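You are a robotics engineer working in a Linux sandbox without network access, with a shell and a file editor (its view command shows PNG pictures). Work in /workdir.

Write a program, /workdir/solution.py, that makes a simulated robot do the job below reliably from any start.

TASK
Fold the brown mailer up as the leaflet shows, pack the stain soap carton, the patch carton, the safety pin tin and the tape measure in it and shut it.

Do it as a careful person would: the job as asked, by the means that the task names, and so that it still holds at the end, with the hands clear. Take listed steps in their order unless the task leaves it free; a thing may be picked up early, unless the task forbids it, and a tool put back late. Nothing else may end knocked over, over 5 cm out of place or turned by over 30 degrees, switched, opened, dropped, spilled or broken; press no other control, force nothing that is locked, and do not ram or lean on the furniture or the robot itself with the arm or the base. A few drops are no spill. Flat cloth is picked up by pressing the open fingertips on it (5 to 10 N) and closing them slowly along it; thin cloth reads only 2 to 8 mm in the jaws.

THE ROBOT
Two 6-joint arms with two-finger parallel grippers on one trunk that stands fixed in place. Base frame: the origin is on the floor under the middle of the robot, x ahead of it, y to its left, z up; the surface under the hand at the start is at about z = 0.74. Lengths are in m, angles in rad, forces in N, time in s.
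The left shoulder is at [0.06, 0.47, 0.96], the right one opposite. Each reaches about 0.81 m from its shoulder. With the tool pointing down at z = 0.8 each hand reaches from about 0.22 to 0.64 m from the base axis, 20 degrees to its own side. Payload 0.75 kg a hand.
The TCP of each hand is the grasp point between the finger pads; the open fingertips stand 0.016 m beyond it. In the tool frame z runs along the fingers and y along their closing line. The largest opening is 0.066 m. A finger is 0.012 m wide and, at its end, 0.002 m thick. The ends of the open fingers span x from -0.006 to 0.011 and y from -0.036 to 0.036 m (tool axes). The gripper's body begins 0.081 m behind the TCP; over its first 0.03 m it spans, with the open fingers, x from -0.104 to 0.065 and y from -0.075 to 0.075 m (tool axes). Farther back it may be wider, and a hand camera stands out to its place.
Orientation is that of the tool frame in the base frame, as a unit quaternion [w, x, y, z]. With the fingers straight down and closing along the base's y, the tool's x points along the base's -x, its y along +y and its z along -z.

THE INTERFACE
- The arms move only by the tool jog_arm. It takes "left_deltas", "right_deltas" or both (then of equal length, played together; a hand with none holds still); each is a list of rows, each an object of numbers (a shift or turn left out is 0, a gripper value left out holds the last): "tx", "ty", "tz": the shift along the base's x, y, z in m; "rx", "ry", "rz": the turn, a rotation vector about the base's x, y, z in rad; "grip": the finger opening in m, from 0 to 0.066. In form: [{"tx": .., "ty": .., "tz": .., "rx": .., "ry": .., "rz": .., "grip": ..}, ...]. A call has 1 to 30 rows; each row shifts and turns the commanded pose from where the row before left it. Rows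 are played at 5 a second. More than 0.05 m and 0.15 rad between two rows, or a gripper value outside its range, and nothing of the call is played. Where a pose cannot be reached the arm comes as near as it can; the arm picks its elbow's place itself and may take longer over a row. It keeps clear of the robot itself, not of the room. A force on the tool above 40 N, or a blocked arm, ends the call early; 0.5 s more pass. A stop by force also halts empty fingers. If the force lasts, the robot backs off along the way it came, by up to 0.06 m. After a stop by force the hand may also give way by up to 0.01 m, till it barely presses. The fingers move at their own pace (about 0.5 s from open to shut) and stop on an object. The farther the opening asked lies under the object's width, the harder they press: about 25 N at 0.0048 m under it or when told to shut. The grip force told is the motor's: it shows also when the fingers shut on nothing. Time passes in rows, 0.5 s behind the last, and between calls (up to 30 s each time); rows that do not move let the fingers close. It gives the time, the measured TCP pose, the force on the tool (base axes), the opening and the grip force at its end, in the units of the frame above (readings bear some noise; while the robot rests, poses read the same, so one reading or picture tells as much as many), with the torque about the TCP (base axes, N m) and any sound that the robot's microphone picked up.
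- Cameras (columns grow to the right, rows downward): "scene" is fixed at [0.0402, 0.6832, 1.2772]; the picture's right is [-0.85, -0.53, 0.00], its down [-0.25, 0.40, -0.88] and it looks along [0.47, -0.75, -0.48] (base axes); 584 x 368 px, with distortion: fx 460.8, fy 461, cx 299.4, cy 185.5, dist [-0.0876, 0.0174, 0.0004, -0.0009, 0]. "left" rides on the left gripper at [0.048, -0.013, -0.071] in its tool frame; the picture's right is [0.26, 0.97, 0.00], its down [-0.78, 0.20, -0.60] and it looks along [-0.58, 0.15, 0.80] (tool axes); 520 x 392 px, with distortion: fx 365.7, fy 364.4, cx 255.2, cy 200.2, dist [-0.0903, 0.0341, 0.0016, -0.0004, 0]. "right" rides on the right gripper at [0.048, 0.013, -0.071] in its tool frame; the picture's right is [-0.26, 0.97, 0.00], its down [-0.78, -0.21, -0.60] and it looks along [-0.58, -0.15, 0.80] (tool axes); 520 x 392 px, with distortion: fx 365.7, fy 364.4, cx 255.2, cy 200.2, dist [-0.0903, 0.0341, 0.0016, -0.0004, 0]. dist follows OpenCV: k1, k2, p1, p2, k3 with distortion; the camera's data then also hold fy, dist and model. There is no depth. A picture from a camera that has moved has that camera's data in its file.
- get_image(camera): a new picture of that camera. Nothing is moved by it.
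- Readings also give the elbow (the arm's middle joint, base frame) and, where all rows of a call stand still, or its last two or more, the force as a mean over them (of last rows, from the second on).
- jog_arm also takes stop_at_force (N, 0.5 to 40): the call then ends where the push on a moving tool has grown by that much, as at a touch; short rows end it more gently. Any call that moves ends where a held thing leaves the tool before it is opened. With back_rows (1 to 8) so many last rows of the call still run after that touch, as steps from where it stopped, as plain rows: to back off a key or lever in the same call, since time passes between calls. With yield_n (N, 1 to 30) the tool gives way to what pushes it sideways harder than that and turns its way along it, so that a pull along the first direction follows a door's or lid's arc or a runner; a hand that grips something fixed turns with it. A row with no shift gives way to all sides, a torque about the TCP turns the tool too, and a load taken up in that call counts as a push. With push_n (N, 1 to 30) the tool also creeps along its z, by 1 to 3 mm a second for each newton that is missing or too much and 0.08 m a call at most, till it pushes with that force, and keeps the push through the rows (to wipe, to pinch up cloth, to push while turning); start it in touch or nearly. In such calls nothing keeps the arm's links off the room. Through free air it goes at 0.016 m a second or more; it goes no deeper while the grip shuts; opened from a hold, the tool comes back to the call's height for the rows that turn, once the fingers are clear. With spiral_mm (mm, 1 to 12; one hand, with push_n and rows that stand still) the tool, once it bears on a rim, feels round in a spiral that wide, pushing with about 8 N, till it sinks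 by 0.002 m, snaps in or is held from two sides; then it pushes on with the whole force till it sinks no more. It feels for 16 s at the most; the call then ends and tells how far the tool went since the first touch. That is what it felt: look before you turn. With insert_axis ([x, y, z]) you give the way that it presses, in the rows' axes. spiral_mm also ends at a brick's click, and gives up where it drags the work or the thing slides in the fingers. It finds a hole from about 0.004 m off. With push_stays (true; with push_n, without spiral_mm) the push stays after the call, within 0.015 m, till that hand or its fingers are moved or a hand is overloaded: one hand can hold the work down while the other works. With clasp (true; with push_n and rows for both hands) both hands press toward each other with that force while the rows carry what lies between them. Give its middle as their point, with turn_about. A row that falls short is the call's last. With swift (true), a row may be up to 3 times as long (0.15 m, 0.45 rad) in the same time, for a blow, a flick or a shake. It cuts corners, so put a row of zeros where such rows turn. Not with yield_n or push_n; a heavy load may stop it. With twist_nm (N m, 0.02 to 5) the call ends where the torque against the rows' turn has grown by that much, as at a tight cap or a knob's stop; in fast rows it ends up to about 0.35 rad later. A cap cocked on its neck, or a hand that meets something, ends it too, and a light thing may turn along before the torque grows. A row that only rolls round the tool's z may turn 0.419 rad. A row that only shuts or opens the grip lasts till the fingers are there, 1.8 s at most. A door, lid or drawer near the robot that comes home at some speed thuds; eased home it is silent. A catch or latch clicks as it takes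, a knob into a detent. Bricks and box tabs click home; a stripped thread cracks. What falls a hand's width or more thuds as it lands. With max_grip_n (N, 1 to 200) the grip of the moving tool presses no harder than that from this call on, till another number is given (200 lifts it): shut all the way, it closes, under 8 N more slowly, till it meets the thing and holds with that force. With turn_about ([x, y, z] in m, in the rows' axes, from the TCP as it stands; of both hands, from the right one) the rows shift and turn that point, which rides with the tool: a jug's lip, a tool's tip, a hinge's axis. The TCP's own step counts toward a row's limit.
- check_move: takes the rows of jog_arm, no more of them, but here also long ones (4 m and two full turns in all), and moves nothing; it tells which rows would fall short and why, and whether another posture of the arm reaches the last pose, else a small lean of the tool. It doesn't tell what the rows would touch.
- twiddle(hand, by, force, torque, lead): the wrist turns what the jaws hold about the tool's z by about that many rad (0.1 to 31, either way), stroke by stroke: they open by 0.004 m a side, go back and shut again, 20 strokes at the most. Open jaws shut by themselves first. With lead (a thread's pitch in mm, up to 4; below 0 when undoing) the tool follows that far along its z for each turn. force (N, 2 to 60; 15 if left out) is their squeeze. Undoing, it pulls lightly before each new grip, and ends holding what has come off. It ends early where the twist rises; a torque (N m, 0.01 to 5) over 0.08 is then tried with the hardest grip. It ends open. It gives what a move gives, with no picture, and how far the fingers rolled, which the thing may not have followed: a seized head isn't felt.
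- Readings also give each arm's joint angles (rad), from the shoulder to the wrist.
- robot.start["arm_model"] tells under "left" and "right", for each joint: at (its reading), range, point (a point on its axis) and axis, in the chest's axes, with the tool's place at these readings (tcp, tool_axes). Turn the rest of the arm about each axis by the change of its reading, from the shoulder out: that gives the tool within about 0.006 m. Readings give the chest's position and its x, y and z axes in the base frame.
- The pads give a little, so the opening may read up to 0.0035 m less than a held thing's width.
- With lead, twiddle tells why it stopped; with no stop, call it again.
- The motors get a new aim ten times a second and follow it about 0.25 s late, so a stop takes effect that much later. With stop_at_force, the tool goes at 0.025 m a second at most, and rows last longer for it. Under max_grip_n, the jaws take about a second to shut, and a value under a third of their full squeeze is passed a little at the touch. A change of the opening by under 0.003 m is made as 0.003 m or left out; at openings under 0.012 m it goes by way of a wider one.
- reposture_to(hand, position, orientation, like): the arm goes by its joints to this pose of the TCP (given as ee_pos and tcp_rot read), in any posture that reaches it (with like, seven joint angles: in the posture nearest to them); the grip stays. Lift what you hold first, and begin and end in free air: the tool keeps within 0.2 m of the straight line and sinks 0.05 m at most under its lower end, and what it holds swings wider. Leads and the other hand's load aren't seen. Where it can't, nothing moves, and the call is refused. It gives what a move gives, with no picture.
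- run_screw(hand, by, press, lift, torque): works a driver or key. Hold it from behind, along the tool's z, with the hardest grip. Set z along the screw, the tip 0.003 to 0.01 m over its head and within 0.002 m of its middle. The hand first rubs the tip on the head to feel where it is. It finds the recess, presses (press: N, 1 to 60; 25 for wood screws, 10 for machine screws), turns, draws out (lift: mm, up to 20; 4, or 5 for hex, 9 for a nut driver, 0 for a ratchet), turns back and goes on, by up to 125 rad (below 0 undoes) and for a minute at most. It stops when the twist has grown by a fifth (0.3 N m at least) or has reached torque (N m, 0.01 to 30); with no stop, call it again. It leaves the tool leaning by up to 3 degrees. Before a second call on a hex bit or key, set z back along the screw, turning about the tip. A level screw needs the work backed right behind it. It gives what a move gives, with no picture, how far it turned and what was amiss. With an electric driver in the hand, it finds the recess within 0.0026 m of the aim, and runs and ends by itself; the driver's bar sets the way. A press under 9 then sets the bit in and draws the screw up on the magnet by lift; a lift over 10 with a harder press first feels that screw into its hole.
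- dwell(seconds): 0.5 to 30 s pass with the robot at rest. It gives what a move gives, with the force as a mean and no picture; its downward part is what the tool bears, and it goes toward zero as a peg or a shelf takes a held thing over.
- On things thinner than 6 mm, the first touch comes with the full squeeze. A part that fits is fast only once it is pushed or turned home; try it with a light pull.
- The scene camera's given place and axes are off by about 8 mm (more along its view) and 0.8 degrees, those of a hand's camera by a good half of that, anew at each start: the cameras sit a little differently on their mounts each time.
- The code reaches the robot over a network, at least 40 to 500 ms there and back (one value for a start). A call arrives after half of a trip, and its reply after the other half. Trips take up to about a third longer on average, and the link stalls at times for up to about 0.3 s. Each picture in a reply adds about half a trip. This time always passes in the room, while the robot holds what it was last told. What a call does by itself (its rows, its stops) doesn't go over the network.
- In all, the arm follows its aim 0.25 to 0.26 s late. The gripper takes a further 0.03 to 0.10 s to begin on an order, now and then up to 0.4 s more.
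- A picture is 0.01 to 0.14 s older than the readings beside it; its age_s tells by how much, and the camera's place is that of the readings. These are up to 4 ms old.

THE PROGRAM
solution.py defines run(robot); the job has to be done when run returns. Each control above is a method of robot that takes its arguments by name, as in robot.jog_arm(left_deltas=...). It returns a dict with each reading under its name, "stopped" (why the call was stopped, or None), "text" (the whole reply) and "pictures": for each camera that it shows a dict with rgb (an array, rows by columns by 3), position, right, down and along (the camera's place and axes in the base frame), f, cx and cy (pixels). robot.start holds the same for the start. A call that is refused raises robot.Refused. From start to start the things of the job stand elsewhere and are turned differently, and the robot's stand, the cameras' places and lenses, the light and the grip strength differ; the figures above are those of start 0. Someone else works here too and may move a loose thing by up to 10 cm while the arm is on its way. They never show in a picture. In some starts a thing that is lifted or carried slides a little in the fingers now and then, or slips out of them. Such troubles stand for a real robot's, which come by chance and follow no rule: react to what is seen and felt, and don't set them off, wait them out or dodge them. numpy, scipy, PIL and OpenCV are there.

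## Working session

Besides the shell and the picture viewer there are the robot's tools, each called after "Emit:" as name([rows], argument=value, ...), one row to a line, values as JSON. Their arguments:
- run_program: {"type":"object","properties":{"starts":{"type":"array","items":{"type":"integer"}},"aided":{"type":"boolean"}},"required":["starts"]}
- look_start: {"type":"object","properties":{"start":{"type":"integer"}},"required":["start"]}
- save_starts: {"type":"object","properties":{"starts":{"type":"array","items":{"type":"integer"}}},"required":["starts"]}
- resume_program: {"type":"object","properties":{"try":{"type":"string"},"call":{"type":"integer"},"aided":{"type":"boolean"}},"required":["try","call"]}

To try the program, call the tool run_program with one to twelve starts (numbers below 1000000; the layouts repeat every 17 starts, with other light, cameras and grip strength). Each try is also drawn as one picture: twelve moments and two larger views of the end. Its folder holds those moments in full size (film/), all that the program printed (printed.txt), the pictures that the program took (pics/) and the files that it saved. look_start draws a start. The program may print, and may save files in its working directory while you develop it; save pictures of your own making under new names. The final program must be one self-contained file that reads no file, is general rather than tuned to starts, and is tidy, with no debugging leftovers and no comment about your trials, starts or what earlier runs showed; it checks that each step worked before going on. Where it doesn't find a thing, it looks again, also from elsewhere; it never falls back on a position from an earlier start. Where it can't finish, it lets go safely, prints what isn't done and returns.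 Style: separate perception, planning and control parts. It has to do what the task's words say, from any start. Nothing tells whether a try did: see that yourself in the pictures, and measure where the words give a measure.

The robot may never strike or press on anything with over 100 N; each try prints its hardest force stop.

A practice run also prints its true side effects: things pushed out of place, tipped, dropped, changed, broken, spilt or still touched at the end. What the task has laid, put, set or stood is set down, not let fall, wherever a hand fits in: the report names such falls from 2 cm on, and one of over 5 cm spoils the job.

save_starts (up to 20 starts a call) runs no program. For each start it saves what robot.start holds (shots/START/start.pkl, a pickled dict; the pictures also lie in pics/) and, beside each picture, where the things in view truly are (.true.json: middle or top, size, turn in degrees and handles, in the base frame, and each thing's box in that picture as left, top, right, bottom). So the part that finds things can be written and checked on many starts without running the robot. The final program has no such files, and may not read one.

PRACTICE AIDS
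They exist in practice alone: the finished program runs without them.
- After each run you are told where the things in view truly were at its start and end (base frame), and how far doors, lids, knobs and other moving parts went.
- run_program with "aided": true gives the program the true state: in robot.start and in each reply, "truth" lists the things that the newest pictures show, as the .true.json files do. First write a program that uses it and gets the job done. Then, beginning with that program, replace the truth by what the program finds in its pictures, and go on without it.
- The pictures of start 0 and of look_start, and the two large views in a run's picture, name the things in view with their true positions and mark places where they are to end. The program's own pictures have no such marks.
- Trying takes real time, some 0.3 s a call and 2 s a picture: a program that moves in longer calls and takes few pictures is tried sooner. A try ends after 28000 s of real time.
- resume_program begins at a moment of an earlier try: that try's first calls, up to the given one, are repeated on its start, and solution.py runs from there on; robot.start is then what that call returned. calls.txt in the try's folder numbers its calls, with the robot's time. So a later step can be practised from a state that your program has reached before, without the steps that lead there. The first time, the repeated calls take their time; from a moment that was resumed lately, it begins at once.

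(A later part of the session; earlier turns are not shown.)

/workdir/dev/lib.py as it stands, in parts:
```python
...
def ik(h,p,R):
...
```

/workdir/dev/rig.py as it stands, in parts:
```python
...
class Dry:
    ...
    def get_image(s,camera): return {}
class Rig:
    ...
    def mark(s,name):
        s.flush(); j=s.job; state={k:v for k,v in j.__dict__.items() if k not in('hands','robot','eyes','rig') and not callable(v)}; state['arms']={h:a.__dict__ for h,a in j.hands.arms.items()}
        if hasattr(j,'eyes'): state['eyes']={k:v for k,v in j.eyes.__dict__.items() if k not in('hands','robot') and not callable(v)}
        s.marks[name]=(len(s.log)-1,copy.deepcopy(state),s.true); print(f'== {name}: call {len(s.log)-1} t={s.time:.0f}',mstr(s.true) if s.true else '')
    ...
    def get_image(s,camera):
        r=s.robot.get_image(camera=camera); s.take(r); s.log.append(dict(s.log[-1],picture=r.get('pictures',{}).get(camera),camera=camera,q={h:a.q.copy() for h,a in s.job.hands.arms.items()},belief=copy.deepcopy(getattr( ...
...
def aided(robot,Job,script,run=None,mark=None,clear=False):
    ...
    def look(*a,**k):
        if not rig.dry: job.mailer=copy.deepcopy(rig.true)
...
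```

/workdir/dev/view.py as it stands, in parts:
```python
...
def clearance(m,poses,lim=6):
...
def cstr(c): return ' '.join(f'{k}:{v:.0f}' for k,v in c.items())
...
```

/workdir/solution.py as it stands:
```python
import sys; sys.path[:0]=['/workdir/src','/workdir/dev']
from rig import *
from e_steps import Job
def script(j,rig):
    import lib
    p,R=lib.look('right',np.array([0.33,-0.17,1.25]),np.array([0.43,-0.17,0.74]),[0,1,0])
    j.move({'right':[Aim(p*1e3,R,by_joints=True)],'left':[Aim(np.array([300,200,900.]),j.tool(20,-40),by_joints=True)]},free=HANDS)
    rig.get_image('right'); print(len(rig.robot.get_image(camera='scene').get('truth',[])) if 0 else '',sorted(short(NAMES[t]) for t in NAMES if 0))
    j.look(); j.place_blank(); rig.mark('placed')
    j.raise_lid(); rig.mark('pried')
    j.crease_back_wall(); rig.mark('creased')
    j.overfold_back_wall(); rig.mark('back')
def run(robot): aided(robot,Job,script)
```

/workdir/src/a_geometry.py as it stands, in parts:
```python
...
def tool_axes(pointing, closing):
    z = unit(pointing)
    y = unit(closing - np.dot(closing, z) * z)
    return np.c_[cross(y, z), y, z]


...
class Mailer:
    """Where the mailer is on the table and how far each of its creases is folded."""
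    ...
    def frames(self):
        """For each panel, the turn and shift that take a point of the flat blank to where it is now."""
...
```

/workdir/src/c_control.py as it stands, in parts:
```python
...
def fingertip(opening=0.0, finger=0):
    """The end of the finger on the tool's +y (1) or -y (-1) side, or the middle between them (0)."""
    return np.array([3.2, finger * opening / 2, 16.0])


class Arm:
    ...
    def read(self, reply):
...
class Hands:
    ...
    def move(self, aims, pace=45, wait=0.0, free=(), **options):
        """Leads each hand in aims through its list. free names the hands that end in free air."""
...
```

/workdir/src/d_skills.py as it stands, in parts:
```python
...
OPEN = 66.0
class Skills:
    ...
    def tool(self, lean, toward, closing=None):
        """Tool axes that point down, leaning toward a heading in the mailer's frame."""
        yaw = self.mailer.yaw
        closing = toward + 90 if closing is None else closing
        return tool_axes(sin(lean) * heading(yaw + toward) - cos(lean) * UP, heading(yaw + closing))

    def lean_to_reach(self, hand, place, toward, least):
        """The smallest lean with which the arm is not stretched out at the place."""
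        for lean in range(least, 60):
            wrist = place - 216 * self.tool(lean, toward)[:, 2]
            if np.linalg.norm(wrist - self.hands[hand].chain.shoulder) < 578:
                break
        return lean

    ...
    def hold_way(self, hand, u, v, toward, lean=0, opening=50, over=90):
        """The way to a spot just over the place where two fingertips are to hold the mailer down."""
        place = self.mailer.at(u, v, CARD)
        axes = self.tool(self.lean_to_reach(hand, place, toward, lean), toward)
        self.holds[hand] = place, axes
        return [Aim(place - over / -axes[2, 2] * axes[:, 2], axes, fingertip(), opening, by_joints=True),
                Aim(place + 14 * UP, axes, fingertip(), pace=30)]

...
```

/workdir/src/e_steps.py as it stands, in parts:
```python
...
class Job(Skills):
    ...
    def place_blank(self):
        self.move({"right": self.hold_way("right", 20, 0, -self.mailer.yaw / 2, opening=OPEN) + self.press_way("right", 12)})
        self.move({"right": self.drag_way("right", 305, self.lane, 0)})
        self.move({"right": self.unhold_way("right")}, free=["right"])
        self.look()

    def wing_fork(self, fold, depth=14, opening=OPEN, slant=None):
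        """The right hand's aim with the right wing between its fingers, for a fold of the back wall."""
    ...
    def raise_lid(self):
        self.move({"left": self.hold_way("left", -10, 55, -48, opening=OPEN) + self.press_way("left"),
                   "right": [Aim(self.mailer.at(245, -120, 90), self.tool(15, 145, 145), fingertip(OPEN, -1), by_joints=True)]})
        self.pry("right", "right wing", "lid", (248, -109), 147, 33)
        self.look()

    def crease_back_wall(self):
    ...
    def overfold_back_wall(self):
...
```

```bash
cd /workdir && cat src/d_skills.py src/e_steps.py dev/rig.py dev/dry.py
```

```text
from c_control import *

OPEN = 66.0


class Skills:
    """Moves of the hands that are told in the mailer's frame."""

    def __init__(self, robot):
        self.robot, self.hands = robot, Hands(robot)
        self.mailer, self.holds = None, {}

    def move(self, aims, **options):
        return self.hands.move(aims, **options)

    def tool(self, lean, toward, closing=None):
        """Tool axes that point down, leaning toward a heading in the mailer's frame."""
        yaw = self.mailer.yaw
        closing = toward + 90 if closing is None else closing
        return tool_axes(sin(lean) * heading(yaw + toward) - cos(lean) * UP, heading(yaw + closing))

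    def lean_to_reach(self, hand, place, toward, least):
        """The smallest lean with which the arm is not stretched out at the place."""
        for lean in range(least, 60):
            wrist = place - 216 * self.tool(lean, toward)[:, 2]
            if np.linalg.norm(wrist - self.hands[hand].chain.shoulder) < 578:
                break
        return lean

    def rise(self, hand, height, grip=None):
        """The aim straight above the hand, with its fingertips at a height over the table."""
        place, axes = self.hands[hand].pose(self.hands[hand].goal)
        place = place + axes @ fingertip()
        return Aim(np.r_[place[:2], max(place[2], TABLE + height)], axes, fingertip(), grip)

    # ----- holding the mailer down

    def hold_way(self, hand, u, v, toward, lean=0, opening=50, over=90):
        """The way to a spot just over the place where two fingertips are to hold the mailer down."""
        place = self.mailer.at(u, v, CARD)
        axes = self.tool(self.lean_to_reach(hand, place, toward, lean), toward)
        self.holds[hand] = place, axes
        return [Aim(place - over / -axes[2, 2] * axes[:, 2], axes, fingertip(), opening, by_joints=True),
                Aim(place + 14 * UP, axes, fingertip(), pace=30)]

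    def pressing(self, hand, force=15, push=np.zeros(3), pace=8):
        place, axes = self.holds[hand]
        return Aim(place, axes, fingertip(), push=push - force * UP, pace=pace)

    def press_way(self, hand, force=15):
        return [self.pressing(hand, 0), self.pressing(hand, force)]

    def unhold_way(self, hand, height=90):
        place, axes = self.holds.pop(hand)
        return [Aim(place + 10 * UP, axes, fingertip(), pace=10), Aim(place - height / -axes[2, 2] * axes[:, 2], axes, fingertip())]

    def drag_way(self, hand, x, y, yaw, force=12):
        """The way along which the holding hand slides the mailer to a new place."""
        start, (place, axes) = self.mailer, self.holds[hand]
        self.mailer = Mailer(x, y, yaw, start.folds)
        self.holds[hand] = self.mailer.at(*start.local(place)), self.mailer.axes @ start.axes.T @ axes
        shift = self.holds[hand][0] - place
        return [self.pressing(hand, force, 0.35 * force * shift / max(np.linalg.norm(shift), 5), pace=15),
                self.pressing(hand, force)]

    # ----- getting a flat flap off the table

    def pry(self, hand, panel, crease, edge, toward, angle, lean=15, gap=6):
        """Plants a fingertip beside a flat flap, has the other hand slide the flap's edge against it,
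        and carries the edge up by friction, far enough for the crease to keep it off the table."""
        holder, arm = OTHER[hand], self.hands[hand]
        axes, tip, inward = self.tool(lean, toward, toward), fingertip(OPEN, -1), heading(self.mailer.yaw + toward)
        spot = self.mailer.on(panel, *edge, 0) - gap * inward
        spot[2] = TABLE
        self.move({hand: [Aim(spot + 60 * UP, axes, tip, OPEN, by_joints=True), Aim(spot + 12 * UP, axes, tip, pace=25)]}, free=[hand])
        self.move({hand: [Aim(spot, axes, tip, pace=4), Aim(spot, axes, tip, push=-2 * UP)]}, wait=0.2)
        gap = (self.mailer.on(panel, *edge, 0) - arm.where(tip)) @ inward
        place, hold_axes = self.holds[holder]
        self.holds[holder] = place - (gap + 2) * inward, hold_axes
        self.move({holder: [self.pressing(holder, 16, -11 * inward, pace=3)]}, wait=0.2)
        self.mailer.origin -= (gap + 1) * inward
        way = []
        for fold in (0, *np.linspace(3, angle, 8)):
            state = self.mailer.but({crease: fold})
            bearing_down = state.frames()[panel][0] @ self.mailer.axes.T @ inward
            way.append(Aim(state.on(panel, *edge, 0.5) + 2 * bearing_down, axes, tip, pace=3 if fold < 4 else 8,
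                           push=bearing_down * (10, 10, 7) - (2 * UP if fold == 0 else 0)))
        self.move({hand: way})
        self.holds[holder] = self.holds[holder][0] + 2 * inward, hold_axes
        self.move({hand: [Aim(state.on(panel, *edge, 0.5) - 18 * bearing_down, axes, tip, pace=10)], holder: [self.pressing(holder)]})
        self.mailer.folds[crease] = 0.55 * (angle - 9.5)
from d_skills import *


class Job(Skills):
    lane = -200

    def place_blank(self):
        self.move({"right": self.hold_way("right", 20, 0, -self.mailer.yaw / 2, opening=OPEN) + self.press_way("right", 12)})
        self.move({"right": self.drag_way("right", 305, self.lane, 0)})
        self.move({"right": self.unhold_way("right")}, free=["right"])
        self.look()

    def wing_fork(self, fold, depth=14, opening=OPEN, slant=None):
        """The right hand's aim with the right wing between its fingers, for a fold of the back wall."""
        state = self.mailer.but({"back": fold})
        lid = fold + state.folds["lid"]
        edge = state.on("right wing", 210, -147, 0)
        slant = 32 * abs(cos(lid)) if slant is None else slant
        axes = tool_axes(self.mailer.along(0, cos(slant), -sin(slant)), state.frames()["lid"][0][:, 2])
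        return Aim(edge, axes, fingertip(opening, -1) - (0, 1, depth), opening)

    def raise_lid(self):
        self.move({"left": self.hold_way("left", -10, 55, -48, opening=OPEN) + self.press_way("left"),
                   "right": [Aim(self.mailer.at(245, -120, 90), self.tool(15, 145, 145), fingertip(OPEN, -1), by_joints=True)]})
        self.pry("right", "right wing", "lid", (248, -109), 147, 33)
        self.look()

    def crease_back_wall(self):
        away = self.wing_fork(0, -30)
        away.by_joints = True
        self.move({"right": [Aim(self.mailer.at(255, -165, 80), self.tool(20, 130, 130), fingertip(OPEN, -1)), away, self.wing_fork(-2, -8)]}, free=["right"])
        self.move({"right": [self.wing_fork(-1.5, 10), self.wing_fork(3, 16)] + [self.wing_fork(fold, 18) for fold in range(10, 66, 11)]}, pace=20, wait=2)
        self.mailer.folds["back"] = 35
        self.move({"right": [self.wing_fork(fold, 18) for fold in (50, 32)]}, pace=30)
        self.look()
        fork = self.wing_fork(32, 18)
        before = self.mailer
        way = self.drag_way("left", 385, self.lane, 0)
        fork = self.wing_fork(32, 18)
        fork.pace = 15
        self.move({"left": way, "right": [fork]})
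        self.move({"left": self.unhold_way("left", 60) + self.hold_way("left", 0, 213, -90, 25, OPEN, 60) + self.press_way("left")})
        self.look()

    def overfold_back_wall(self):
        def fork(fold):
            return self.wing_fork(fold, 22, np.interp(fold, (50, 90), (OPEN, 20)))
        self.mailer.folds["lid"] += 6
        for part in ((45, 60, 75, 90), (105, 120, 135), (145, 153)):
            self.move({"right": [fork(fold) for fold in part]}, pace=25, wait=4 * (part[-1] > 150))
            self.mailer.folds["back"] = part[-1]
        self.move({"right": [fork(fold) for fold in (135, 120, 105)] + [self.wing_fork(96, 22, 40), self.wing_fork(96, -25, 40)]}, pace=30)
        self.mailer.folds["back"] = 90
        self.look()
import sys; sys.path[:0]=['/workdir/src','/workdir/dev']
from view import *
import copy,traceback
def errors0(start=0):
    X=pickle.load(open(f'/workdir/dev/X_{start}.pkl','rb'))
    return {h:np.r_[x['off'],x['bt']*1e3,x['br'],x['flex']] for h,x in X.items()}
class Dry:
    def __init__(s): s.start=pickle.load(open('/workdir/shots/0/start.pkl','rb')); s.time=0
    def jog_arm(s,**k):
        s.time+=0.9+0.2*max(len(v) for n,v in k.items() if 'deltas' in n); r={'text':'','stopped':None,'time':s.time}
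        for h,a in s.job.hands.arms.items():
            p,R=a.chain.pose(a.goal); q=a.goal; x,y,z,w=Rotation.from_matrix(R).as_quat(); g=[w_['grip'] for w_ in k.get(h+'_deltas',[]) if 'grip' in w_]
            r.update({h+'_ee_pos':p/1e3,h+'_tcp_rot':[w,x,y,z],h+'_joint angles':[q[0],q[1],0,*q[2:]],h+'_wrist_force':-a.push,h+'_opening':g[-1] if g else a.opening/1e3,h+'_grasp_force':0})
        return r
    def get_image(s,camera): return {}
class Rig:
    """logging proxy for the robot"""
    def __init__(s,robot):
        s.robot=robot; s.start=robot.start; s.Refused=getattr(robot,'Refused',Exception); s.log=[{}]; s.true=None; s.marks={}; s.dry=isinstance(robot,Dry); s.shown=None; s.quiet=False; s.pending=None; s.time=0; s.items={}
    def bind(s,job,run=None,mark=None,start=0):
        s.job=job; s.robot.job=job if s.dry else None
        if start is not None:
            for h,e in errors0(start).items(): job.hands[h].errors=e
        if run:
            s.log=load(run); s.marks=s.log[0]['marks']; n,state,s.true=s.marks[mark]; s.log=s.log[:n+1]
            for k,v in copy.deepcopy(state).items():
                if k=='arms':
                    for h,a in v.items(): job.hands[h].__dict__.update(a)
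                elif k=='eyes': job.eyes.__dict__.update(v)
                else: setattr(job,k,v)
            s.shown=s.true
        s.take(s.start)
    def take(s,r):
        if 'truth' in r:
            s.true=true_mailer(r['truth'],s.true)
            for t in r['truth']:
                if 'mailer' not in t['name']: s.items[t['name']]=t
    def mark(s,name):
        s.flush(); j=s.job; state={k:v for k,v in j.__dict__.items() if k not in('hands','robot','eyes','rig') and not callable(v)}; state['arms']={h:a.__dict__ for h,a in j.hands.arms.items()}
        if hasattr(j,'eyes'): state['eyes']={k:v for k,v in j.eyes.__dict__.items() if k not in('hands','robot') and not callable(v)}
        s.marks[name]=(len(s.log)-1,copy.deepcopy(state),s.true); print(f'== {name}: call {len(s.log)-1} t={s.time:.0f}',mstr(s.true) if s.true else '')
    def flush(s):
        if s.pending is None: return
        r,k,goals,where=s.pending; s.pending=None; m=s.job.mailer if s.dry or s.true is None else s.true; e=s.log[-1]; out=[]
        for h,a in s.job.hands.arms.items(): a.read(r)
        e.update(mailer=copy.deepcopy(m),poses={h:(*a.pose(),a.opening) for h,a in s.job.hands.arms.items()},time=r['time'],text=r['text'],items=dict(s.items))
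        if m is None: return
        for h,a in s.job.hands.arms.items():
            if h+'_deltas' in k:
                p,R=a.pose(); g=a.pose(goals[h])[0]; f=lambda v:','.join('%.0f'%x for x in v)
                out.append(f'{h[0].upper()} {f(m.local(p+R@fingertip()))}'+('' if s.dry else f' e{f((p-g)@m.axes)} F{f(a.force@m.axes)}')+(f' o{a.opening:.0f}' if any('grip' in w for w in k[h+'_deltas']) else ''))
        snd=[l for l in r['text'].split('\n') if 'sound' in l or 'click' in l]
        if not s.quiet or r['stopped']: print(len(s.log)-1,where,' | '.join(out),'|',mstr(m,old=s.shown),cstr(clearance(m,e['poses'],2)) if s.clear else '',*snd,(r['stopped'] or '')[:90]); s.shown=copy.deepcopy(m)
    clear=False
    def jog_arm(s,**k):
        s.flush(); r=s.robot.jog_arm(**k); s.log.append({}); s.take(r); s.time=r['time']
        fr=[f.name for f in traceback.extract_stack() if f.name not in('move','jog_arm')][-1]
        s.pending=(r,k,{h:a.goal.copy() for h,a in s.job.hands.arms.items()},fr[:10]); s.flush(); return r
    def get_image(s,camera):
        r=s.robot.get_image(camera=camera); s.take(r); s.log.append(dict(s.log[-1],picture=r.get('pictures',{}).get(camera),camera=camera,q={h:a.q.copy() for h,a in s.job.hands.arms.items()},belief=copy.deepcopy(getattr(s.job,'mailer',None)))); return r
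    def save(s):
        s.flush(); s.log[0]={'marks':s.marks}; pickle.dump(s.log,open('/tmp/dry.pkl' if s.dry else 'log.pkl','wb'))
def aided(robot,Job,script,run=None,mark=None,clear=False):
    rig=Rig(robot); job=Job(rig); rig.clear=clear or rig.dry
    if rig.dry and not run: rig.true=Mailer(346.2,-150.9,-13.88)
    rig.bind(job,run,mark); job.rig=rig
    if not run: job.mailer=copy.deepcopy(rig.true)
    def look(*a,**k):
        if not rig.dry: job.mailer=copy.deepcopy(rig.true)
    job.look=look
    try: script(job,rig)
    except Exception: print(traceback.format_exc()[-900:])
    finally: rig.save()
import sys; sys.path[:0]=['/workdir','/workdir/dev']
from rig import *
import solution
solution.run(Dry())
if len(sys.argv)>1:
    L=pickle.load(open('/tmp/dry.pkl','rb')); views=eval(sys.argv[2]) if len(sys.argv)>2 else((200,30),(-80,10))
    sheet([(f'{i}',L[i]['mailer'],L[i]['poses']) for i in map(int,sys.argv[1].split(','))],views,cols=4,size=(380,320),scale=0.7)
```

```bash
cd /workdir && cat dev/view.py
```

```text
import sys; sys.path[:0]=['/workdir/src','/workdir/dev']
from c_control import *
from scipy.spatial import ConvexHull
from scipy.optimize import least_squares
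import pickle,glob,functools
np.set_printoptions(precision=1,suppress=True,linewidth=160)
NAMES={'front wall':'front','back wall':'back','lid':'lid','tuck flap':'tuck'}
for s_ in HANDS:
    for a_,b_ in(('front ear','front ear'),('back ear','back ear'),('outer wall','outer'),('wall top','top'),('inner wall','inner'),('lid wing','wing')): NAMES[f'{s_} {a_}']=f'{s_} {b_}'
def short(n): return n[0].upper() if ' ' not in n else ''.join(w[0] for w in n.split())
def true_mailer(truth,old=None):
    folds=dict(old.folds) if old else {}; piv={}; x0=None
    for t in truth:
        if t['name']=='brown mailer': x0=np.array([t['centre'][0]*1e3,t['centre'][1]*1e3,t['yaw']+90]); tilt=t['tilt']
        elif t['name'][13:] in NAMES: n=NAMES[t['name'][13:]]; folds[n]=t['now']; piv[n]=(np.array(t['pivot'])*1e3,np.array(t['axis']))
    if x0 is None: return old.but(folds) if old else None
    def fun(x):
        m=Mailer(*x,folds); F=m.frames(); r=list((x-x0)*[1,1,1])
        for n,(p,a) in piv.items():
            R,o=F[n]; d=p-o-R@PANELS[n][1]; ax=R@PANELS[n][2]
            r+=list(d-ax*(d@ax)*(0 if 'ear' not in n and 'wing' not in n else 1))[:2]
        return np.array(r)
    m=Mailer(*least_squares(fun,x0,loss='soft_l1').x,folds); m.tilt=tilt; return m
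def mstr(m,keys=None,old=None):
    s=''
    if old is None or np.abs(m.origin-old.origin).max()>0.9 or abs(m.yaw-old.yaw)>0.4: s='@%.0f,%.0f,%.1f '%(*m.origin[:2],m.yaw)
    if getattr(m,'tilt',0): s+=f'tilt{m.tilt} '
    return s+' '.join(f'{short(k)}={v:.0f}' for k,v in m.folds.items() if abs(v-(old.folds[k] if old else 0))>0.9)
def bx(x,y,z): return np.array([(a,b,c) for a in x for b in y for c in z],float)
@functools.lru_cache(200)
def parts(op):
    h=op/2; out={}
    for s in(-1,1): out['fing%+d'%s]=np.array([(x,s*(h+y),z) for z,xs,ys in((16,(-1.7,8),(0,2)),(-50,(-26,23),(5,29)),(-75,(-17,17),(4,31))) for x in xs for y in ys])
    out['rail']=bx((-17,17),(-75,75),(-78,-100)); out['body']=bx((-35,25),(-37,37),(-81,-155))
    out['d405']=bx((-104,-58),(-22,22),(-85,-130)); out['mount']=bx((-60,-30),(-22,22),(-110,-145))
    out['cam']=bx((17,62),(-22,22),(-66,-86)); out['wrist']=bx((-25,25),(-30,30),(-155,-230))
    return {k:(v,ConvexHull(v).equations) for k,v in out.items()}
def poly_samples(P,step=5):
    e=[a+(b-a)*t for a,b in zip(P,np.roll(P,-1,0)) for t in np.linspace(0,1,max(2,int(np.linalg.norm(b-a)/2.5)))]
    g=np.stack(np.meshgrid(np.arange(P[:,0].min(),P[:,0].max(),step),np.arange(P[:,1].min(),P[:,1].max(),step)),-1).reshape(-1,2)
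    g=[p for p in g if cv2.pointPolygonTest(P.astype('f4'),tuple(map(float,p)),False)>0]
    return np.c_[np.array(e+g),np.full(len(e)+len(g),1.5)]
SAMP={n:poly_samples(p[3]) for n,p in PANELS.items()}
BEAM=np.array([(x,y,z) for x,z in [(180,z) for z in range(790,834,6)]+[(x,833) for x in range(60,180,10)] for y in range(-600,600,6)],float)
def hullpts(V):
    H=ConvexHull(V); return np.array([V[a]+(V[b]-V[a])*t for s in H.simplices for a,b in zip(s,np.roll(s,1)) for t in np.linspace(0,1,6)])
@functools.lru_cache(200)
def gpts(op): return np.vstack([hullpts(v) for v,_ in parts(op).values()])
def clearance(m,poses,lim=6):
    F=m.frames(); W={short(n) if n!='base' else 'base':SAMP[n]@F[n][0].T+F[n][1] for n in PANELS}; out={}
    for h,(p,R,op) in poses.items():
        T=dict(W,beam=BEAM); op=round(op)
        if h=='left' and 'right' in poses: p2,R2,o2=poses['right']; T['hand']=gpts(round(o2))@R2.T+p2
        for k,(V,E) in parts(op).items():
            z=(V@R.T+p)[:,2].min()-TABLE
            if z<lim and 'fing' not in k: out[f'{h[0]}.{k}~table']=z
        for n,P in T.items():
            Q=(P-p)@R; Q=Q[np.linalg.norm(Q-[0,0,-100],axis=1)<190]
            if len(Q):
                for k,(V,E) in parts(op).items():
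                    d=(Q@E[:,:3].T+E[:,3]).max(1).min()-(1.5 if n in W else 0)
                    if d<(lim if n in W else 3*lim): out[f'{h[0]}.{k}~{n}']=d
    return out
def cstr(c): return ' '.join(f'{k}:{v:.0f}' for k,v in c.items())
def draw(m,poses,az,el,size=(440,380),scale=0.85,centre=None,items=()):
    fw=-np.array([cos(el)*cos(az),cos(el)*sin(az),sin(el)]); rt=unit(np.cross(fw,UP)) if el<89 else np.array([-sin(az),cos(az),0]); dn=np.cross(fw,rt); A=np.array([rt,dn,fw])
    c=m.at(0,0,70) if centre is None else centre; im=np.full((size[1],size[0],3),235,'u1'); zb=np.full(im.shape[:2],1e9,'f4'); yy,xx=np.mgrid[:size[1],:size[0]]
    def face(P,col,edge=True):
        q=(P-c)@A.T*scale+[size[0]/2,size[1]/2,0]; n=np.cross(q,np.roll(q,-1,0)).sum(0)
        if abs(n[2])<1e-3: return
        mk=np.zeros(im.shape[:2],'u1'); pts=np.round(q[:,:2]*8).astype('i4'); cv2.fillPoly(mk,[pts],1,shift=3)
        if edge: cv2.polylines(mk,[pts],True,2,1,shift=3)
        i=np.nonzero(mk); z=np.clip(q[0,2]-(n[0]*(i[1]-q[0,0])+n[1]*(i[0]-q[0,1]))/n[2],q[:,2].min(),q[:,2].max()); k=z<zb[i]+0.3; i=(i[0][k],i[1][k]); zb[i]=z[k]
        sh=0.55+0.45*abs(unit(n)@unit([0.3,0.6,0.7])); im[i]=np.where((mk[i]==2)[:,None],np.array(col)*0.35,np.array(col)*sh)
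    def solid(V,col):
        H=ConvexHull(V)
        for s in H.simplices: face(V[s],col,False)
    solid(bx((100,180),(-600,600),(790,833)),(150,150,150))
    for n,(R,o) in m.frames().items():
        for w,col in((0,(200,140,70)),(3,(240,200,130))): face(np.c_[PANELS[n][3],np.full(len(PANELS[n][3]),w)]@R.T+o,col)
    for V in items: solid(V,(90,200,90))
    for h,(p,R,op) in poses.items():
        for k,(V,E) in parts(round(op)).items(): solid(V@R.T+p,(np.array((90,120,230) if h=='left' else (230,90,90))*(1 if 'fing' in k else 0.8)))
    return im
def sheet(states,views=((180+20,25),(-90,8)),cols=4,out='/tmp/m.png',**k):
    T=[]
    for lab,m,poses in states:
        for az,el in views:
            im=draw(m,poses,az,el,**k); cv2.putText(im,lab[:60],(4,14),0,0.42,(0,0,0),1); T.append(im)
    T+=[T[0]*0]*(-len(T)%cols); cv2.imwrite(out,np.vstack([np.hstack(T[i:i+cols]) for i in range(0,len(T),cols)])[...,::-1])
def load(run): return pickle.load(open(glob.glob(f'/workdir/runs/{int(run):03d}_*')[0]+'/log.pkl','rb'))
if __name__=='__main__':
    L=load(sys.argv[1]); calls=[int(a) for a in sys.argv[2].split(',')]; views=eval(sys.argv[3]) if len(sys.argv)>3 else((200,25),(-90,8))
    st=[(f'{i} '+mstr(L[i]['mailer']).split(' ',1)[1],L[i]['mailer'],L[i]['poses']) for i in calls]
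    for i in calls: print(i,cstr(clearance(L[i]['mailer'],L[i]['poses'])))
    sheet(st,views,cols=3 if len(views) in(1,3) else 4,size=(400,340),scale=float(sys.argv[4]) if len(sys.argv)>4 else 0.8)
```

```bash
cd /workdir && cat > solution.py <<'E'
import sys; sys.path[:0]=['/workdir/src','/workdir/dev']
from rig import *
from e_steps import Job
def script(j,rig):
    R=tool_axes(np.array([0.45,0,-1]),np.array([0,-1,0.]))
    R=tool_axes(np.array([0.6,0.1,-1]),np.array([0,1,0.]))
    j.move({'right':[Aim(np.array([380,-170,1080.]),R,by_joints=True)],'left':[Aim(np.array([300,200,900.]),j.tool(20,-40),by_joints=True)]},free=HANDS)
    r=rig.get_image('right'); print([t['name'][13:] for t in r.get('truth',[])])
    j.look(); j.place_blank(); rig.mark('placed')
    j.raise_lid(); rig.mark('pried')
    j.crease_back_wall(); rig.mark('creased')
    j.overfold_back_wall(); rig.mark('back')
def run(robot): aided(robot,Job,script)
E
python3 dev/dry.py; cat dev/lib.py | head -120
```

```text
1 script L -127,328,144 | R 42,-8,325 | @346,-151,-13.9   
[]
3 place_blan R 20,-0,3 o66 |  r.fing-1~base:-0 r.fing+1~base:-0 
4 place_blan R 20,-0,3 | @305,-200,0.0  r.fing-1~base:-0 r.fing+1~base:-0 
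5 place_blan R 20,-0,93 |   
== placed: call 5 t=10 @346,-151,-13.9 
6 raise_lid L -10,55,3 o66 | R 219,-102,99 |  l.fing-1~base:-0 l.fing+1~base:-1 
7 pry R 226,-95,21 o66 |  l.fing-1~base:-0 l.fing+1~base:-1 
8 pry R 226,-95,9 |  l.fing-1~base:-0 l.fing+1~base:-1 
9 pry L -3,51,3 |  l.fing-1~base:-1 l.fing+1~base:-1 
10 pry R 201,-91,73 | @311,-204,0.0  l.fing-1~base:-1 l.fing+1~base:-1 
11 pry L -11,56,3 | R 215,-101,82 |  l.fing-1~base:-0 l.fing+1~base:-1 
== pried: call 11 t=25 @346,-151,-13.9 
12 crease_bac R 201,-137,46 o66 | L=13 l.fing-1~base:-0 l.fing+1~base:-1 
13 crease_bac R 78,-128,142 o66 |  l.fing-1~base:-0 l.fing+1~base:-1 
14 crease_bac R 153,-121,105 o66 | B=35 l.fing-1~base:-0 l.fing+1~base:-1 
~~~~^^
  File "/workdir/src/e_steps.py", line 41, in crease_back_wall
    self.move({"left": way, "right": [fork]})
    ~~~~~~~~~^^^^^^^^^^^^^^^^^^^^^^^^^^^^^^^^
  File "/workdir/src/d_skills.py", line 14, in move
    return self.hands.move(aims, **options)
           ~~~~~~~~~~~~~~~^^^^^^^^^^^^^^^^^
  File "/workdir/src/c_control.py", line 132, in move
    rows = {hand: self.arms[hand].rows(way, pace) for hand, way in aims.items()}
                  ~~~~~~~~~~~~~~~~~~~~^^^^^^^^^^^
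  File "/workdir/src/c_control.py", line 89, in rows
    first, last, push = self.goal, self.readings_for(aim.place, aim.axes), self.push
                                   ~~~~~~~~~~~~~~~~~^^^^^^^^^^^^^^^^^^^^^
  File "/workdir/src/c_control.py", line 81, in readings_for
    raise Trouble(f"the {self.hand} hand cannot reach {np.round(place)}")
c_control.Trouble: the left hand cannot reach [ 372. -142.  759.]

import numpy as np, pickle, cv2
from scipy.spatial.transform import Rotation as Rot
np.set_printoptions(precision=4,suppress=True,linewidth=160)
def rv(v): return Rot.from_rotvec(v).as_matrix()
def qmat(q): return Rot.from_quat([q[1],q[2],q[3],q[0]]).as_matrix()
def matq(R):
    q=Rot.from_matrix(R).as_quat(); return [float(q[3]),float(q[0]),float(q[1]),float(q[2])]
def logR(R): return Rot.from_matrix(R).as_rotvec()
def Rx(a): return rv([a,0,0])
def Ry(a): return rv([0,a,0])
def Rz(a): return rv([0,0,a])
def unit(v): v=np.asarray(v,float); return v/np.linalg.norm(v)
D=np.pi/180
SG={'left':-1,'right':1}
L1=np.hypot(0.05955,0.3); A0=np.arctan2(0.05955,0.3); L2=0.3; L3=0.1997
R0=np.array([[0,0,1.],[0,1,0],[-1,0,0]])
DOWN=np.diag([-1.,1,-1])
LIM=np.array([[-3.054,3.054],[-1.815,1.2217],[0.035,3.106],[-3.054,3.054],[-1.8326,2.199],[-3.054,3.054]])
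def shoulder(h): return np.array([0.06,-0.47*SG[h],0.96])
def fk(h,q,full=False):
    s=SG[h]; R1=Rz(s*q[0]); R2=R1@Ry(q[1]); e=shoulder(h)+R2@[0.05955,0,0.3]
    R3=R2@Ry(q[2]-np.pi/2); w=e+R3@[0.3,0,0]; R4=R3@Rx(s*q[3]); R5=R4@Ry(q[4]); R6=R5@Rx(s*q[5])
    p=w+R6@[L3,0,0]
    if full:
        ax=np.array([[0,0,s],R1[:,1],R1[:,1],s*R3[:,0],R4[:,1],s*R5[:,0]]); pt=np.array([shoulder(h),shoulder(h),e,w,w,w])
        return p,R6@R0,ax,pt
    return p,R6@R0
def jac(h,q):
    p,R,ax,pt=fk(h,q,True)
    return np.vstack([np.cross(ax,p-pt).T,ax.T])
def ik(h,p,R):
    s=SG[h]; w=np.asarray(p)-L3*R[:,2]-shoulder(h); psi=np.arctan2(w[1],w[0]); r=np.hypot(w[0],w[1]); d=np.linalg.norm(w)
    c=(d*d-L1*L1-L2*L2)/(2*L1*L2)
    if abs(c)>1: return None
    b=np.arccos(c); th=np.arctan2(r,w[2])-np.arctan2(L2*np.sin(b),L1+L2*np.cos(b))
    q1=th-A0; q2=b+A0
    M=(Rz(psi)@Ry(q1+q2-np.pi/2)).T@R@R0.T
    q4=np.arccos(np.clip(M[0,0],-1,1)); q3=np.arctan2(M[1,0],-M[2,0]); q5=np.arctan2(M[0,1],M[0,2])
    return np.array([s*psi,q1,q2,s*q3,q4,s*q5])
def margin(q): return -1 if q is None else float(min((q-LIM[:,0]).min(),(LIM[:,1]-q).min()))
def frame(z,y):
    z=unit(z); y=unit(np.asarray(y,float)-np.dot(y,z)*z); return np.c_[np.cross(y,z),y,z]
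def framex(z,x):
    z=unit(z); x=unit(np.asarray(x,float)-np.dot(x,z)*z); return np.c_[x,np.cross(z,x),z]
def project(cam,P,R=None,t=None):
    R=np.array([cam['right'],cam['down'],cam['along']]) if R is None else R
    t=cam['position'] if t is None else t
    q=(np.atleast_2d(P)-t)@R.T
    x,y=q[:,0]/q[:,2],q[:,1]/q[:,2]
    k1,k2,p1,p2,k3=cam['dist']; r2=x*x+y*y
    d=1+k1*r2+k2*r2*r2
    xd=x*d+2*p1*x*y+p2*(r2+2*x*x); yd=y*d+p1*(r2+2*y*y)+2*p2*x*y
    return np.c_[cam['f']*xd+cam['cx'],cam['fy']*yd+cam['cy']]
def q6(r,h): q=r[h+'_joint angles']; return np.array([q[0],q[1],q[3],q[4],q[5],q[6]])
class Bot:
    def __init__(s,robot):
        s.r=robot; s.last=robot.start; s.log=[('start',robot.start)]
        s.cmd={h:s.pose(h) for h in SG}
    def pose(s,h): return np.array(s.last[h+'_ee_pos']),qmat(s.last[h+'_tcp_rot'])
    def rec(s,tag,r):
        r=dict(r); r['cmd']=dict(s.cmd); s.log.append((tag,r))
        if 'left_ee_pos' in r: s.last=r
        return r
    def save(s,name='log.pkl'): pickle.dump(s.log,open(name,'wb'))
    def pic(s,c,tag='pic'): return s.rec(tag,s.r.get_image(camera=c))
    def rows(s,h,way,lin,ang,n=None):
        p,R=s.cmd[h]; out=[]
        for w in way:
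            P,Q=np.asarray(w[0],float),w[1]; v=logR(Q@R.T)
            k=n or max(1,int(np.ceil(max(np.linalg.norm(P-p)/lin,np.linalg.norm(v)/ang)-1e-9)))
            for i in range(k):
                d=(P-p)/k; row=dict(tx=d[0],ty=d[1],tz=d[2],rx=v[0]/k,ry=v[1]/k,rz=v[2]/k)
                row={a:float(b) for a,b in row.items()}
                if len(w)>2 and w[2] is not None: row['grip']=float(w[2])
                out.append(row)
            p,R=P,Q
        s.cmd[h]=(p,R); return out
    def go(s,lin=0.04,ang=0.14,tag='go',rest=0,n=None,opt={},**ways):
        rows={h:s.rows(h,w,lin,ang,n) for h,w in ways.items()}
        m=max(len(r) for r in rows.values())+rest
        for h in rows: rows[h]+=[{'tx':0.0}]*(m-len(rows[h]))
        for i in range(0,m,30):
            r=s.rec(tag,s.r.jog_arm(**{h+'_deltas':v[i:i+30] for h,v in rows.items()},**opt))
            if r['stopped']:
                print('STOP',tag,r['stopped']); s.cmd={h:s.pose(h) for h in SG}; break
        return r
    def show(s,h,tag=''):
        p,R=s.pose(h); print(tag,h,'p',p,'err mm',np.round((p-s.cmd[h][0])*1e3,1),'deg',np.round(logR(R@s.cmd[h][1].T)/D,1),'F',s.last[h+'_wrist_force'],'op',s.last[h+'_opening'])
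SHORT={'front wall':'F','back wall':'B','lid':'L','tuck flap':'T'}
for _s,_c in(('left','l'),('right','r')):
    for _n,_k in(('front ear','fe'),('back ear','be'),('outer wall','o'),('wall top','t'),('inner wall','i'),('lid wing','w')): SHORT[_s+' '+_n]=_c+_k
def truth(r):
    out={}
    for t in r.get('truth',[]):
        n=t['name']
        if n=='brown mailer': out['pose']=(*t['centre'],t['yaw']+90,t['tilt'])
        elif n[13:] in SHORT: out[SHORT[n[13:]]]=t['now']
    return out
def tstr(r,keys=None):
    t=truth(r); return ' '.join(f'{k}={v}' for k,v in t.items() if (keys is None and (k=='pose' or abs(v)>0.5)) or (keys and k in keys))
class MF:
    def __init__(s,x,y,a): s.o=np.array([x,y,0.74]); s.R=Rz(a)
    def p(s,u,v,w): return s.o+s.R@[u,v,w]
    def d(s,*a): return s.R@np.array(a,float)
    def inv(s,p): return s.R.T@(p-s.o)
def at(P,R,tip): return np.asarray(P)-R@np.asarray(tip,float),R
CAMP={'left':np.array([0.048,-0.013,-0.071]),'right':np.array([0.048,0.013,-0.071])}
def _camR(a,r):
    a=unit(a); r=unit(np.array(r)-np.dot(r,a)*a); return np.c_[r,np.cross(a,r),a]
CAMR={'left':_camR([-0.58,0.15,0.80],[0.26,0.97,0]),'right':_camR([-0.58,-0.15,0.80],[-0.26,0.97,0])}
def look(h,c,target,right):
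    R=_camR(np.asarray(target)-np.asarray(c),right)@CAMR[h].T
    return np.asarray(c)-R@CAMP[h],R
def jway(h,a,b,lin=0.045,ang=0.14):
    qa,qb=ik(h,*a[:2]),ik(h,*b[:2])
    for n in range(1,200):
        w=[fk(h,qa+(qb-qa)*k/n) for k in range(n+1)]
        if all(np.linalg.norm(u[0]-v[0])<lin and np.linalg.norm(logR(u[1]@v[1].T))<ang for u,v in zip(w,w[1:])): break
    return [(*x,*b[2:]) for x in w[1:]]
```

View /workdir/start0/pics/000_scene.png

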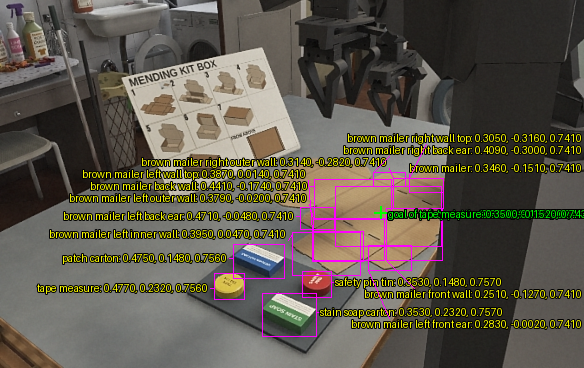

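```bash
cd /workdir && python3 - <<'E'
import re
s=open('src/d_skills.py').read()
s=s.replace('''    def hold_way(self, hand, u, v, toward, lean=0, opening=50, over=90):
        """The way to a spot just over the place where two fingertips are to hold the mailer down."""
        place = self.mailer.at(u, v, CARD)
        axes = self.tool(self.lean_to_reach(hand, place, toward, lean), toward)''','''    def hold_way(self, hand, u, v, toward, lean=0, opening=50, over=90, drag=(0, 0, 0)):
        """The way to a spot just over the place where two fingertips are to hold the mailer down."""
        place = self.mailer.at(u, v, CARD)
        axes = self.tool(max(self.lean_to_reach(hand, spot, toward, lean) for spot in (place, place + drag)), toward)''')
open('src/d_skills.py','w').write(s)
s=open('src/e_steps.py').read()
s=s.replace('self.hold_way("left", -10, 55, -48, opening=OPEN)','self.hold_way("left", -10, 55, -60, opening=OPEN, drag=(80, 0, 0))')
open('src/e_steps.py','w').write(s)
E
python3 dev/dry.py 10,13,17,20,21
```

```text
1 script L -127,328,144 | R 42,-8,325 | @346,-151,-13.9   
[]
3 place_blan R 20,-0,3 o66 |  r.fing-1~base:-0 r.fing+1~base:-0 
4 place_blan R 20,-0,3 | @305,-200,0.0  r.fing-1~base:-0 r.fing+1~base:-0 
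5 place_blan R 20,-0,93 |   
== placed: call 5 t=10 @346,-151,-13.9 
6 raise_lid L -10,55,3 o66 | R 219,-102,99 |  l.fing-1~base:-2 l.fing+1~base:-1 
7 pry R 226,-95,21 o66 |  l.fing-1~base:-2 l.fing+1~base:-1 
8 pry R 226,-95,9 |  l.fing-1~base:-2 l.fing+1~base:-1 
9 pry L -3,51,3 |  l.fing-1~base:-1 l.fing+1~base:-2 
10 pry R 201,-91,73 | @311,-204,0.0  l.fing-1~base:-1 l.fing+1~base:-1 
11 pry L -11,56,3 | R 215,-101,82 |  l.fing-1~base:-2 l.fing+1~base:-1 
== pried: call 11 t=25 @346,-151,-13.9 
12 crease_bac R 201,-137,46 o66 | L=13 l.fing-1~base:-2 l.fing+1~base:-1 
13 crease_bac R 78,-128,142 o66 |  l.fing-1~base:-2 l.fing+1~base:-1 
14 crease_bac R 153,-121,105 o66 | B=35 l.fing-1~base:-2 l.fing+1~base:-1 
15 crease_bac L -11,56,3 | R 153,-121,105 o66 | @385,-200,0.0  l.fing-1~base:-2 l.fing+1~base:-1 
16 crease_bac L 0,213,3 o66 |  l.fing-1~li:-1 l.fing+1~li:-0 
== creased: call 16 t=42 @346,-151,-13.9 
17 overfold_b R 31,-126,134 o20 | L=19 l.fing-1~li:-1 l.fing+1~li:-0 
 "/workdir/src/e_steps.py", line 50, in overfold_back_wall
    self.move({"right": [fork(fold) for fold in part]}, pace=25, wait=4 * (part[-1] > 150))
    ~~~~~~~~~^^^^^^^^^^^^^^^^^^^^^^^^^^^^^^^^^^^^^^^^^^^^^^^^^^^^^^^^^^^^^^^^^^^^^^^^^^^^^^
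  File "/workdir/src/d_skills.py", line 14, in move
    return self.hands.move(aims, **options)
           ~~~~~~~~~~~~~~~^^^^^^^^^^^^^^^^^
  File "/workdir/src/c_control.py", line 132, in move
    rows = {hand: self.arms[hand].rows(way, pace) for hand, way in aims.items()}
                  ~~~~~~~~~~~~~~~~~~~~^^^^^^^^^^^
  File "/workdir/src/c_control.py", line 99, in rows
    q = self.readings_for(place + share * shift, turn(share * swing) @ axes)
  File "/workdir/src/c_control.py", line 81, in readings_for
    raise Trouble(f"the {self.hand} hand cannot reach {np.round(place)}")
c_control.Trouble: the right hand cannot reach [ 398. -342.  872.]
Traceback (most recent call last):
  File "/workdir/dev/dry.py", line 7, in <module>
    sheet([(f'{i}',L[i]['mailer'],L[i]['poses']) for i in map(int,sys.argv[1].split(','))],views,cols=4,size=(380,320),scale=0.7)
                   ~^^^
IndexError: list index out of range
```

```bash
cd /workdir && cat > /tmp/t.py <<'E'
import sys; sys.path[:0]=['/workdir/src','/workdir/dev']
from rig import *
from e_steps import Job
import lib
j=Job(Dry()); j.mailer=Mailer(385,-200,0,{'lid':19})
for f in (0,32,45,60,75,90,105,120,135,153):
    a=j.wing_fork(f,22,20)
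    q=lib.ik('right',a.place/1e3,a.axes); q2=lib.ik('right',a.place/1e3,a.axes@np.diag([-1,-1,1]))
    print(f,a.place,a.axes[:,0]*10,a.axes[:,2]*10,q/DEG,q2[5]/DEG, cstr(clearance(j.mailer.but({'back':f}),{'right':(a.place,a.axes,20)},2)))
E
python3 /tmp/t.py
```

```text
0 [ 589.991  -336.0717  773.1815] [-9.2891 -1.8658 -3.1985] [ 0.      8.6378 -5.0387] [ -4.1621  60.9636  65.844   62.8928  75.4224 -56.1349] 123.8651178677631 r.fing-1~rw:-1
32 [ 549.8894 -338.1977  843.127 ] [-6.0522 -2.7407 -7.4739] [ 0.      9.3886 -3.4429] [ -6.4854  49.5868  81.5269  70.5669  81.5762 -93.5767] 86.42331831132523 r.fing-1~rw:-0
45 [ 524.0567 -339.3374  863.6979] [-4.2772 -2.191  -8.7695] [ 0.      9.7018 -2.4239] [  -7.7411   46.048    89.2523   74.6782   85.3898 -110.3108] 69.68917905047579 r.fing-1~rw:-0
60 [ 489.5779 -340.4778  879.3789] [-1.8977 -1.0443 -9.7626] [ 0.      9.9433 -1.0637] [  -9.1309   43.5204   98.3274   79.0584   90.7925 -131.4726] 48.52741158895096 r.fing-1~rw:-1
75 [ 452.4245 -340.9101  884.9581] [ 0.697  -0.3885 -9.9681] [ 0.      9.9924 -0.3895] [ -10.1788   40.8286  107.503    80.1514   93.4145 -152.8217] 27.17826048784049 r.fing-1~rw:-1
90 [ 415.1997 -341.1889  879.5175] [ 3.2076 -1.7128 -9.3155] [ 0.      9.8351 -1.8083] [ -10.7749   33.4624  117.3113   75.562    86.0988 -169.9733] 10.026698830554455 r.fing-1~rw:-2
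105 [ 380.3772 -342.2885  864.9669] [ 5.4018 -2.5858 -8.0084] [ 0.      9.5163 -3.0726] [-11.0092  28.3094 125.6535  72.2975  78.679  173.3717] -6.628292477205368 r.fing-1~rw:-3
120 [ 350.2747 -343.8806  842.2544] [ 7.2403 -2.8221 -6.2939] [ 0.      9.1247 -4.0914] [-10.9387  26.1445 132.3457  70.8501  71.5089 155.9202] -24.079790856968547 r.fing-1~rw:-4
135 [ 327.0742 -345.6168  812.6814] [ 8.7385 -2.3394 -4.2621] [ 0.      8.7663 -4.8116] [-10.7447  27.686  136.9034  71.665   65.138  135.8132] -44.18681404145067 r.fing-1~rw:-5
153 [ 310.8892 -347.3217  770.7842] [ 9.8663 -0.856  -1.3866] [ 0.      8.5092 -5.253 ] [-10.6655  34.506  138.5483  75.2696  59.8409 107.2786] -72.7214238504328 r.fing-1~rw:-4
```

```bash
cd /workdir && python3 - <<'E'
s=open('src/e_steps.py').read()
s=s.replace('''state.frames()["lid"][0][:, 2])
        return Aim(edge, axes, fingertip(opening, -1) - (0, 1, depth), opening)''','''-state.frames()["lid"][0][:, 2])
        return Aim(edge, axes, fingertip(opening, 1) + (0, 1, -depth), opening)''')
open('src/e_steps.py','w').write(s)
E
python3 dev/dry.py 10,12,13,17,19,20
```

```text
1 script L -127,328,144 | R 42,-8,325 | @346,-151,-13.9   
[]
3 place_blan R 20,-0,3 o66 |  r.fing-1~base:-0 r.fing+1~base:-0 
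4 place_blan R 20,-0,3 | @305,-200,0.0  r.fing-1~base:-0 r.fing+1~base:-0 
5 place_blan R 20,-0,93 |   
== placed: call 5 t=10 @346,-151,-13.9 
6 raise_lid L -10,55,3 o66 | R 219,-102,99 |  l.fing-1~base:-2 l.fing+1~base:-1 
7 pry R 226,-95,21 o66 |  l.fing-1~base:-2 l.fing+1~base:-1 
8 pry R 226,-95,9 |  l.fing-1~base:-2 l.fing+1~base:-1 
9 pry L -3,51,3 |  l.fing-1~base:-1 l.fing+1~base:-2 
10 pry R 201,-91,73 | @311,-204,0.0  l.fing-1~base:-1 l.fing+1~base:-1 
11 pry L -11,56,3 | R 215,-101,82 |  l.fing-1~base:-2 l.fing+1~base:-1 
== pried: call 11 t=25 @346,-151,-13.9 
12 crease_bac R 201,-137,46 o66 | L=13 l.fing-1~base:-2 l.fing+1~base:-1 
13 crease_bac R 201,-137,46 o66 |  l.fing-1~base:-2 l.fing+1~base:-1 
14 crease_bac R 78,-128,142 o66 |  l.fing-1~base:-2 l.fing+1~base:-1 
15 crease_bac R 153,-121,105 o66 | B=35 l.fing-1~base:-2 l.fing+1~base:-1 
16 crease_bac L -11,56,3 | R 153,-121,105 o66 | @385,-200,0.0  l.fing-1~base:-2 l.fing+1~base:-1 
17 crease_bac L 0,213,3 o66 |  l.fing-1~li:-1 l.fing+1~li:-0 
== creased: call 17 t=50 @346,-151,-13.9 
18 overfold_b R 31,-126,134 o20 | L=19 l.fing-1~li:-1 l.fing+1~li:-0 
19 overfold_b R -55,-132,64 o20 | B=90 l.fing-1~li:-1 l.fing+1~li:-0 
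20 overfold_b R -71,-134,22 o20 | B=135 l.fing-1~li:-1 l.fing+1~li:-0 
21 overfold_b R 8,-173,135 o40 | B=153 l.fing-1~li:-1 l.fing+1~li:-0 
== back: call 21 t=64 @346,-151,-13.9 
```

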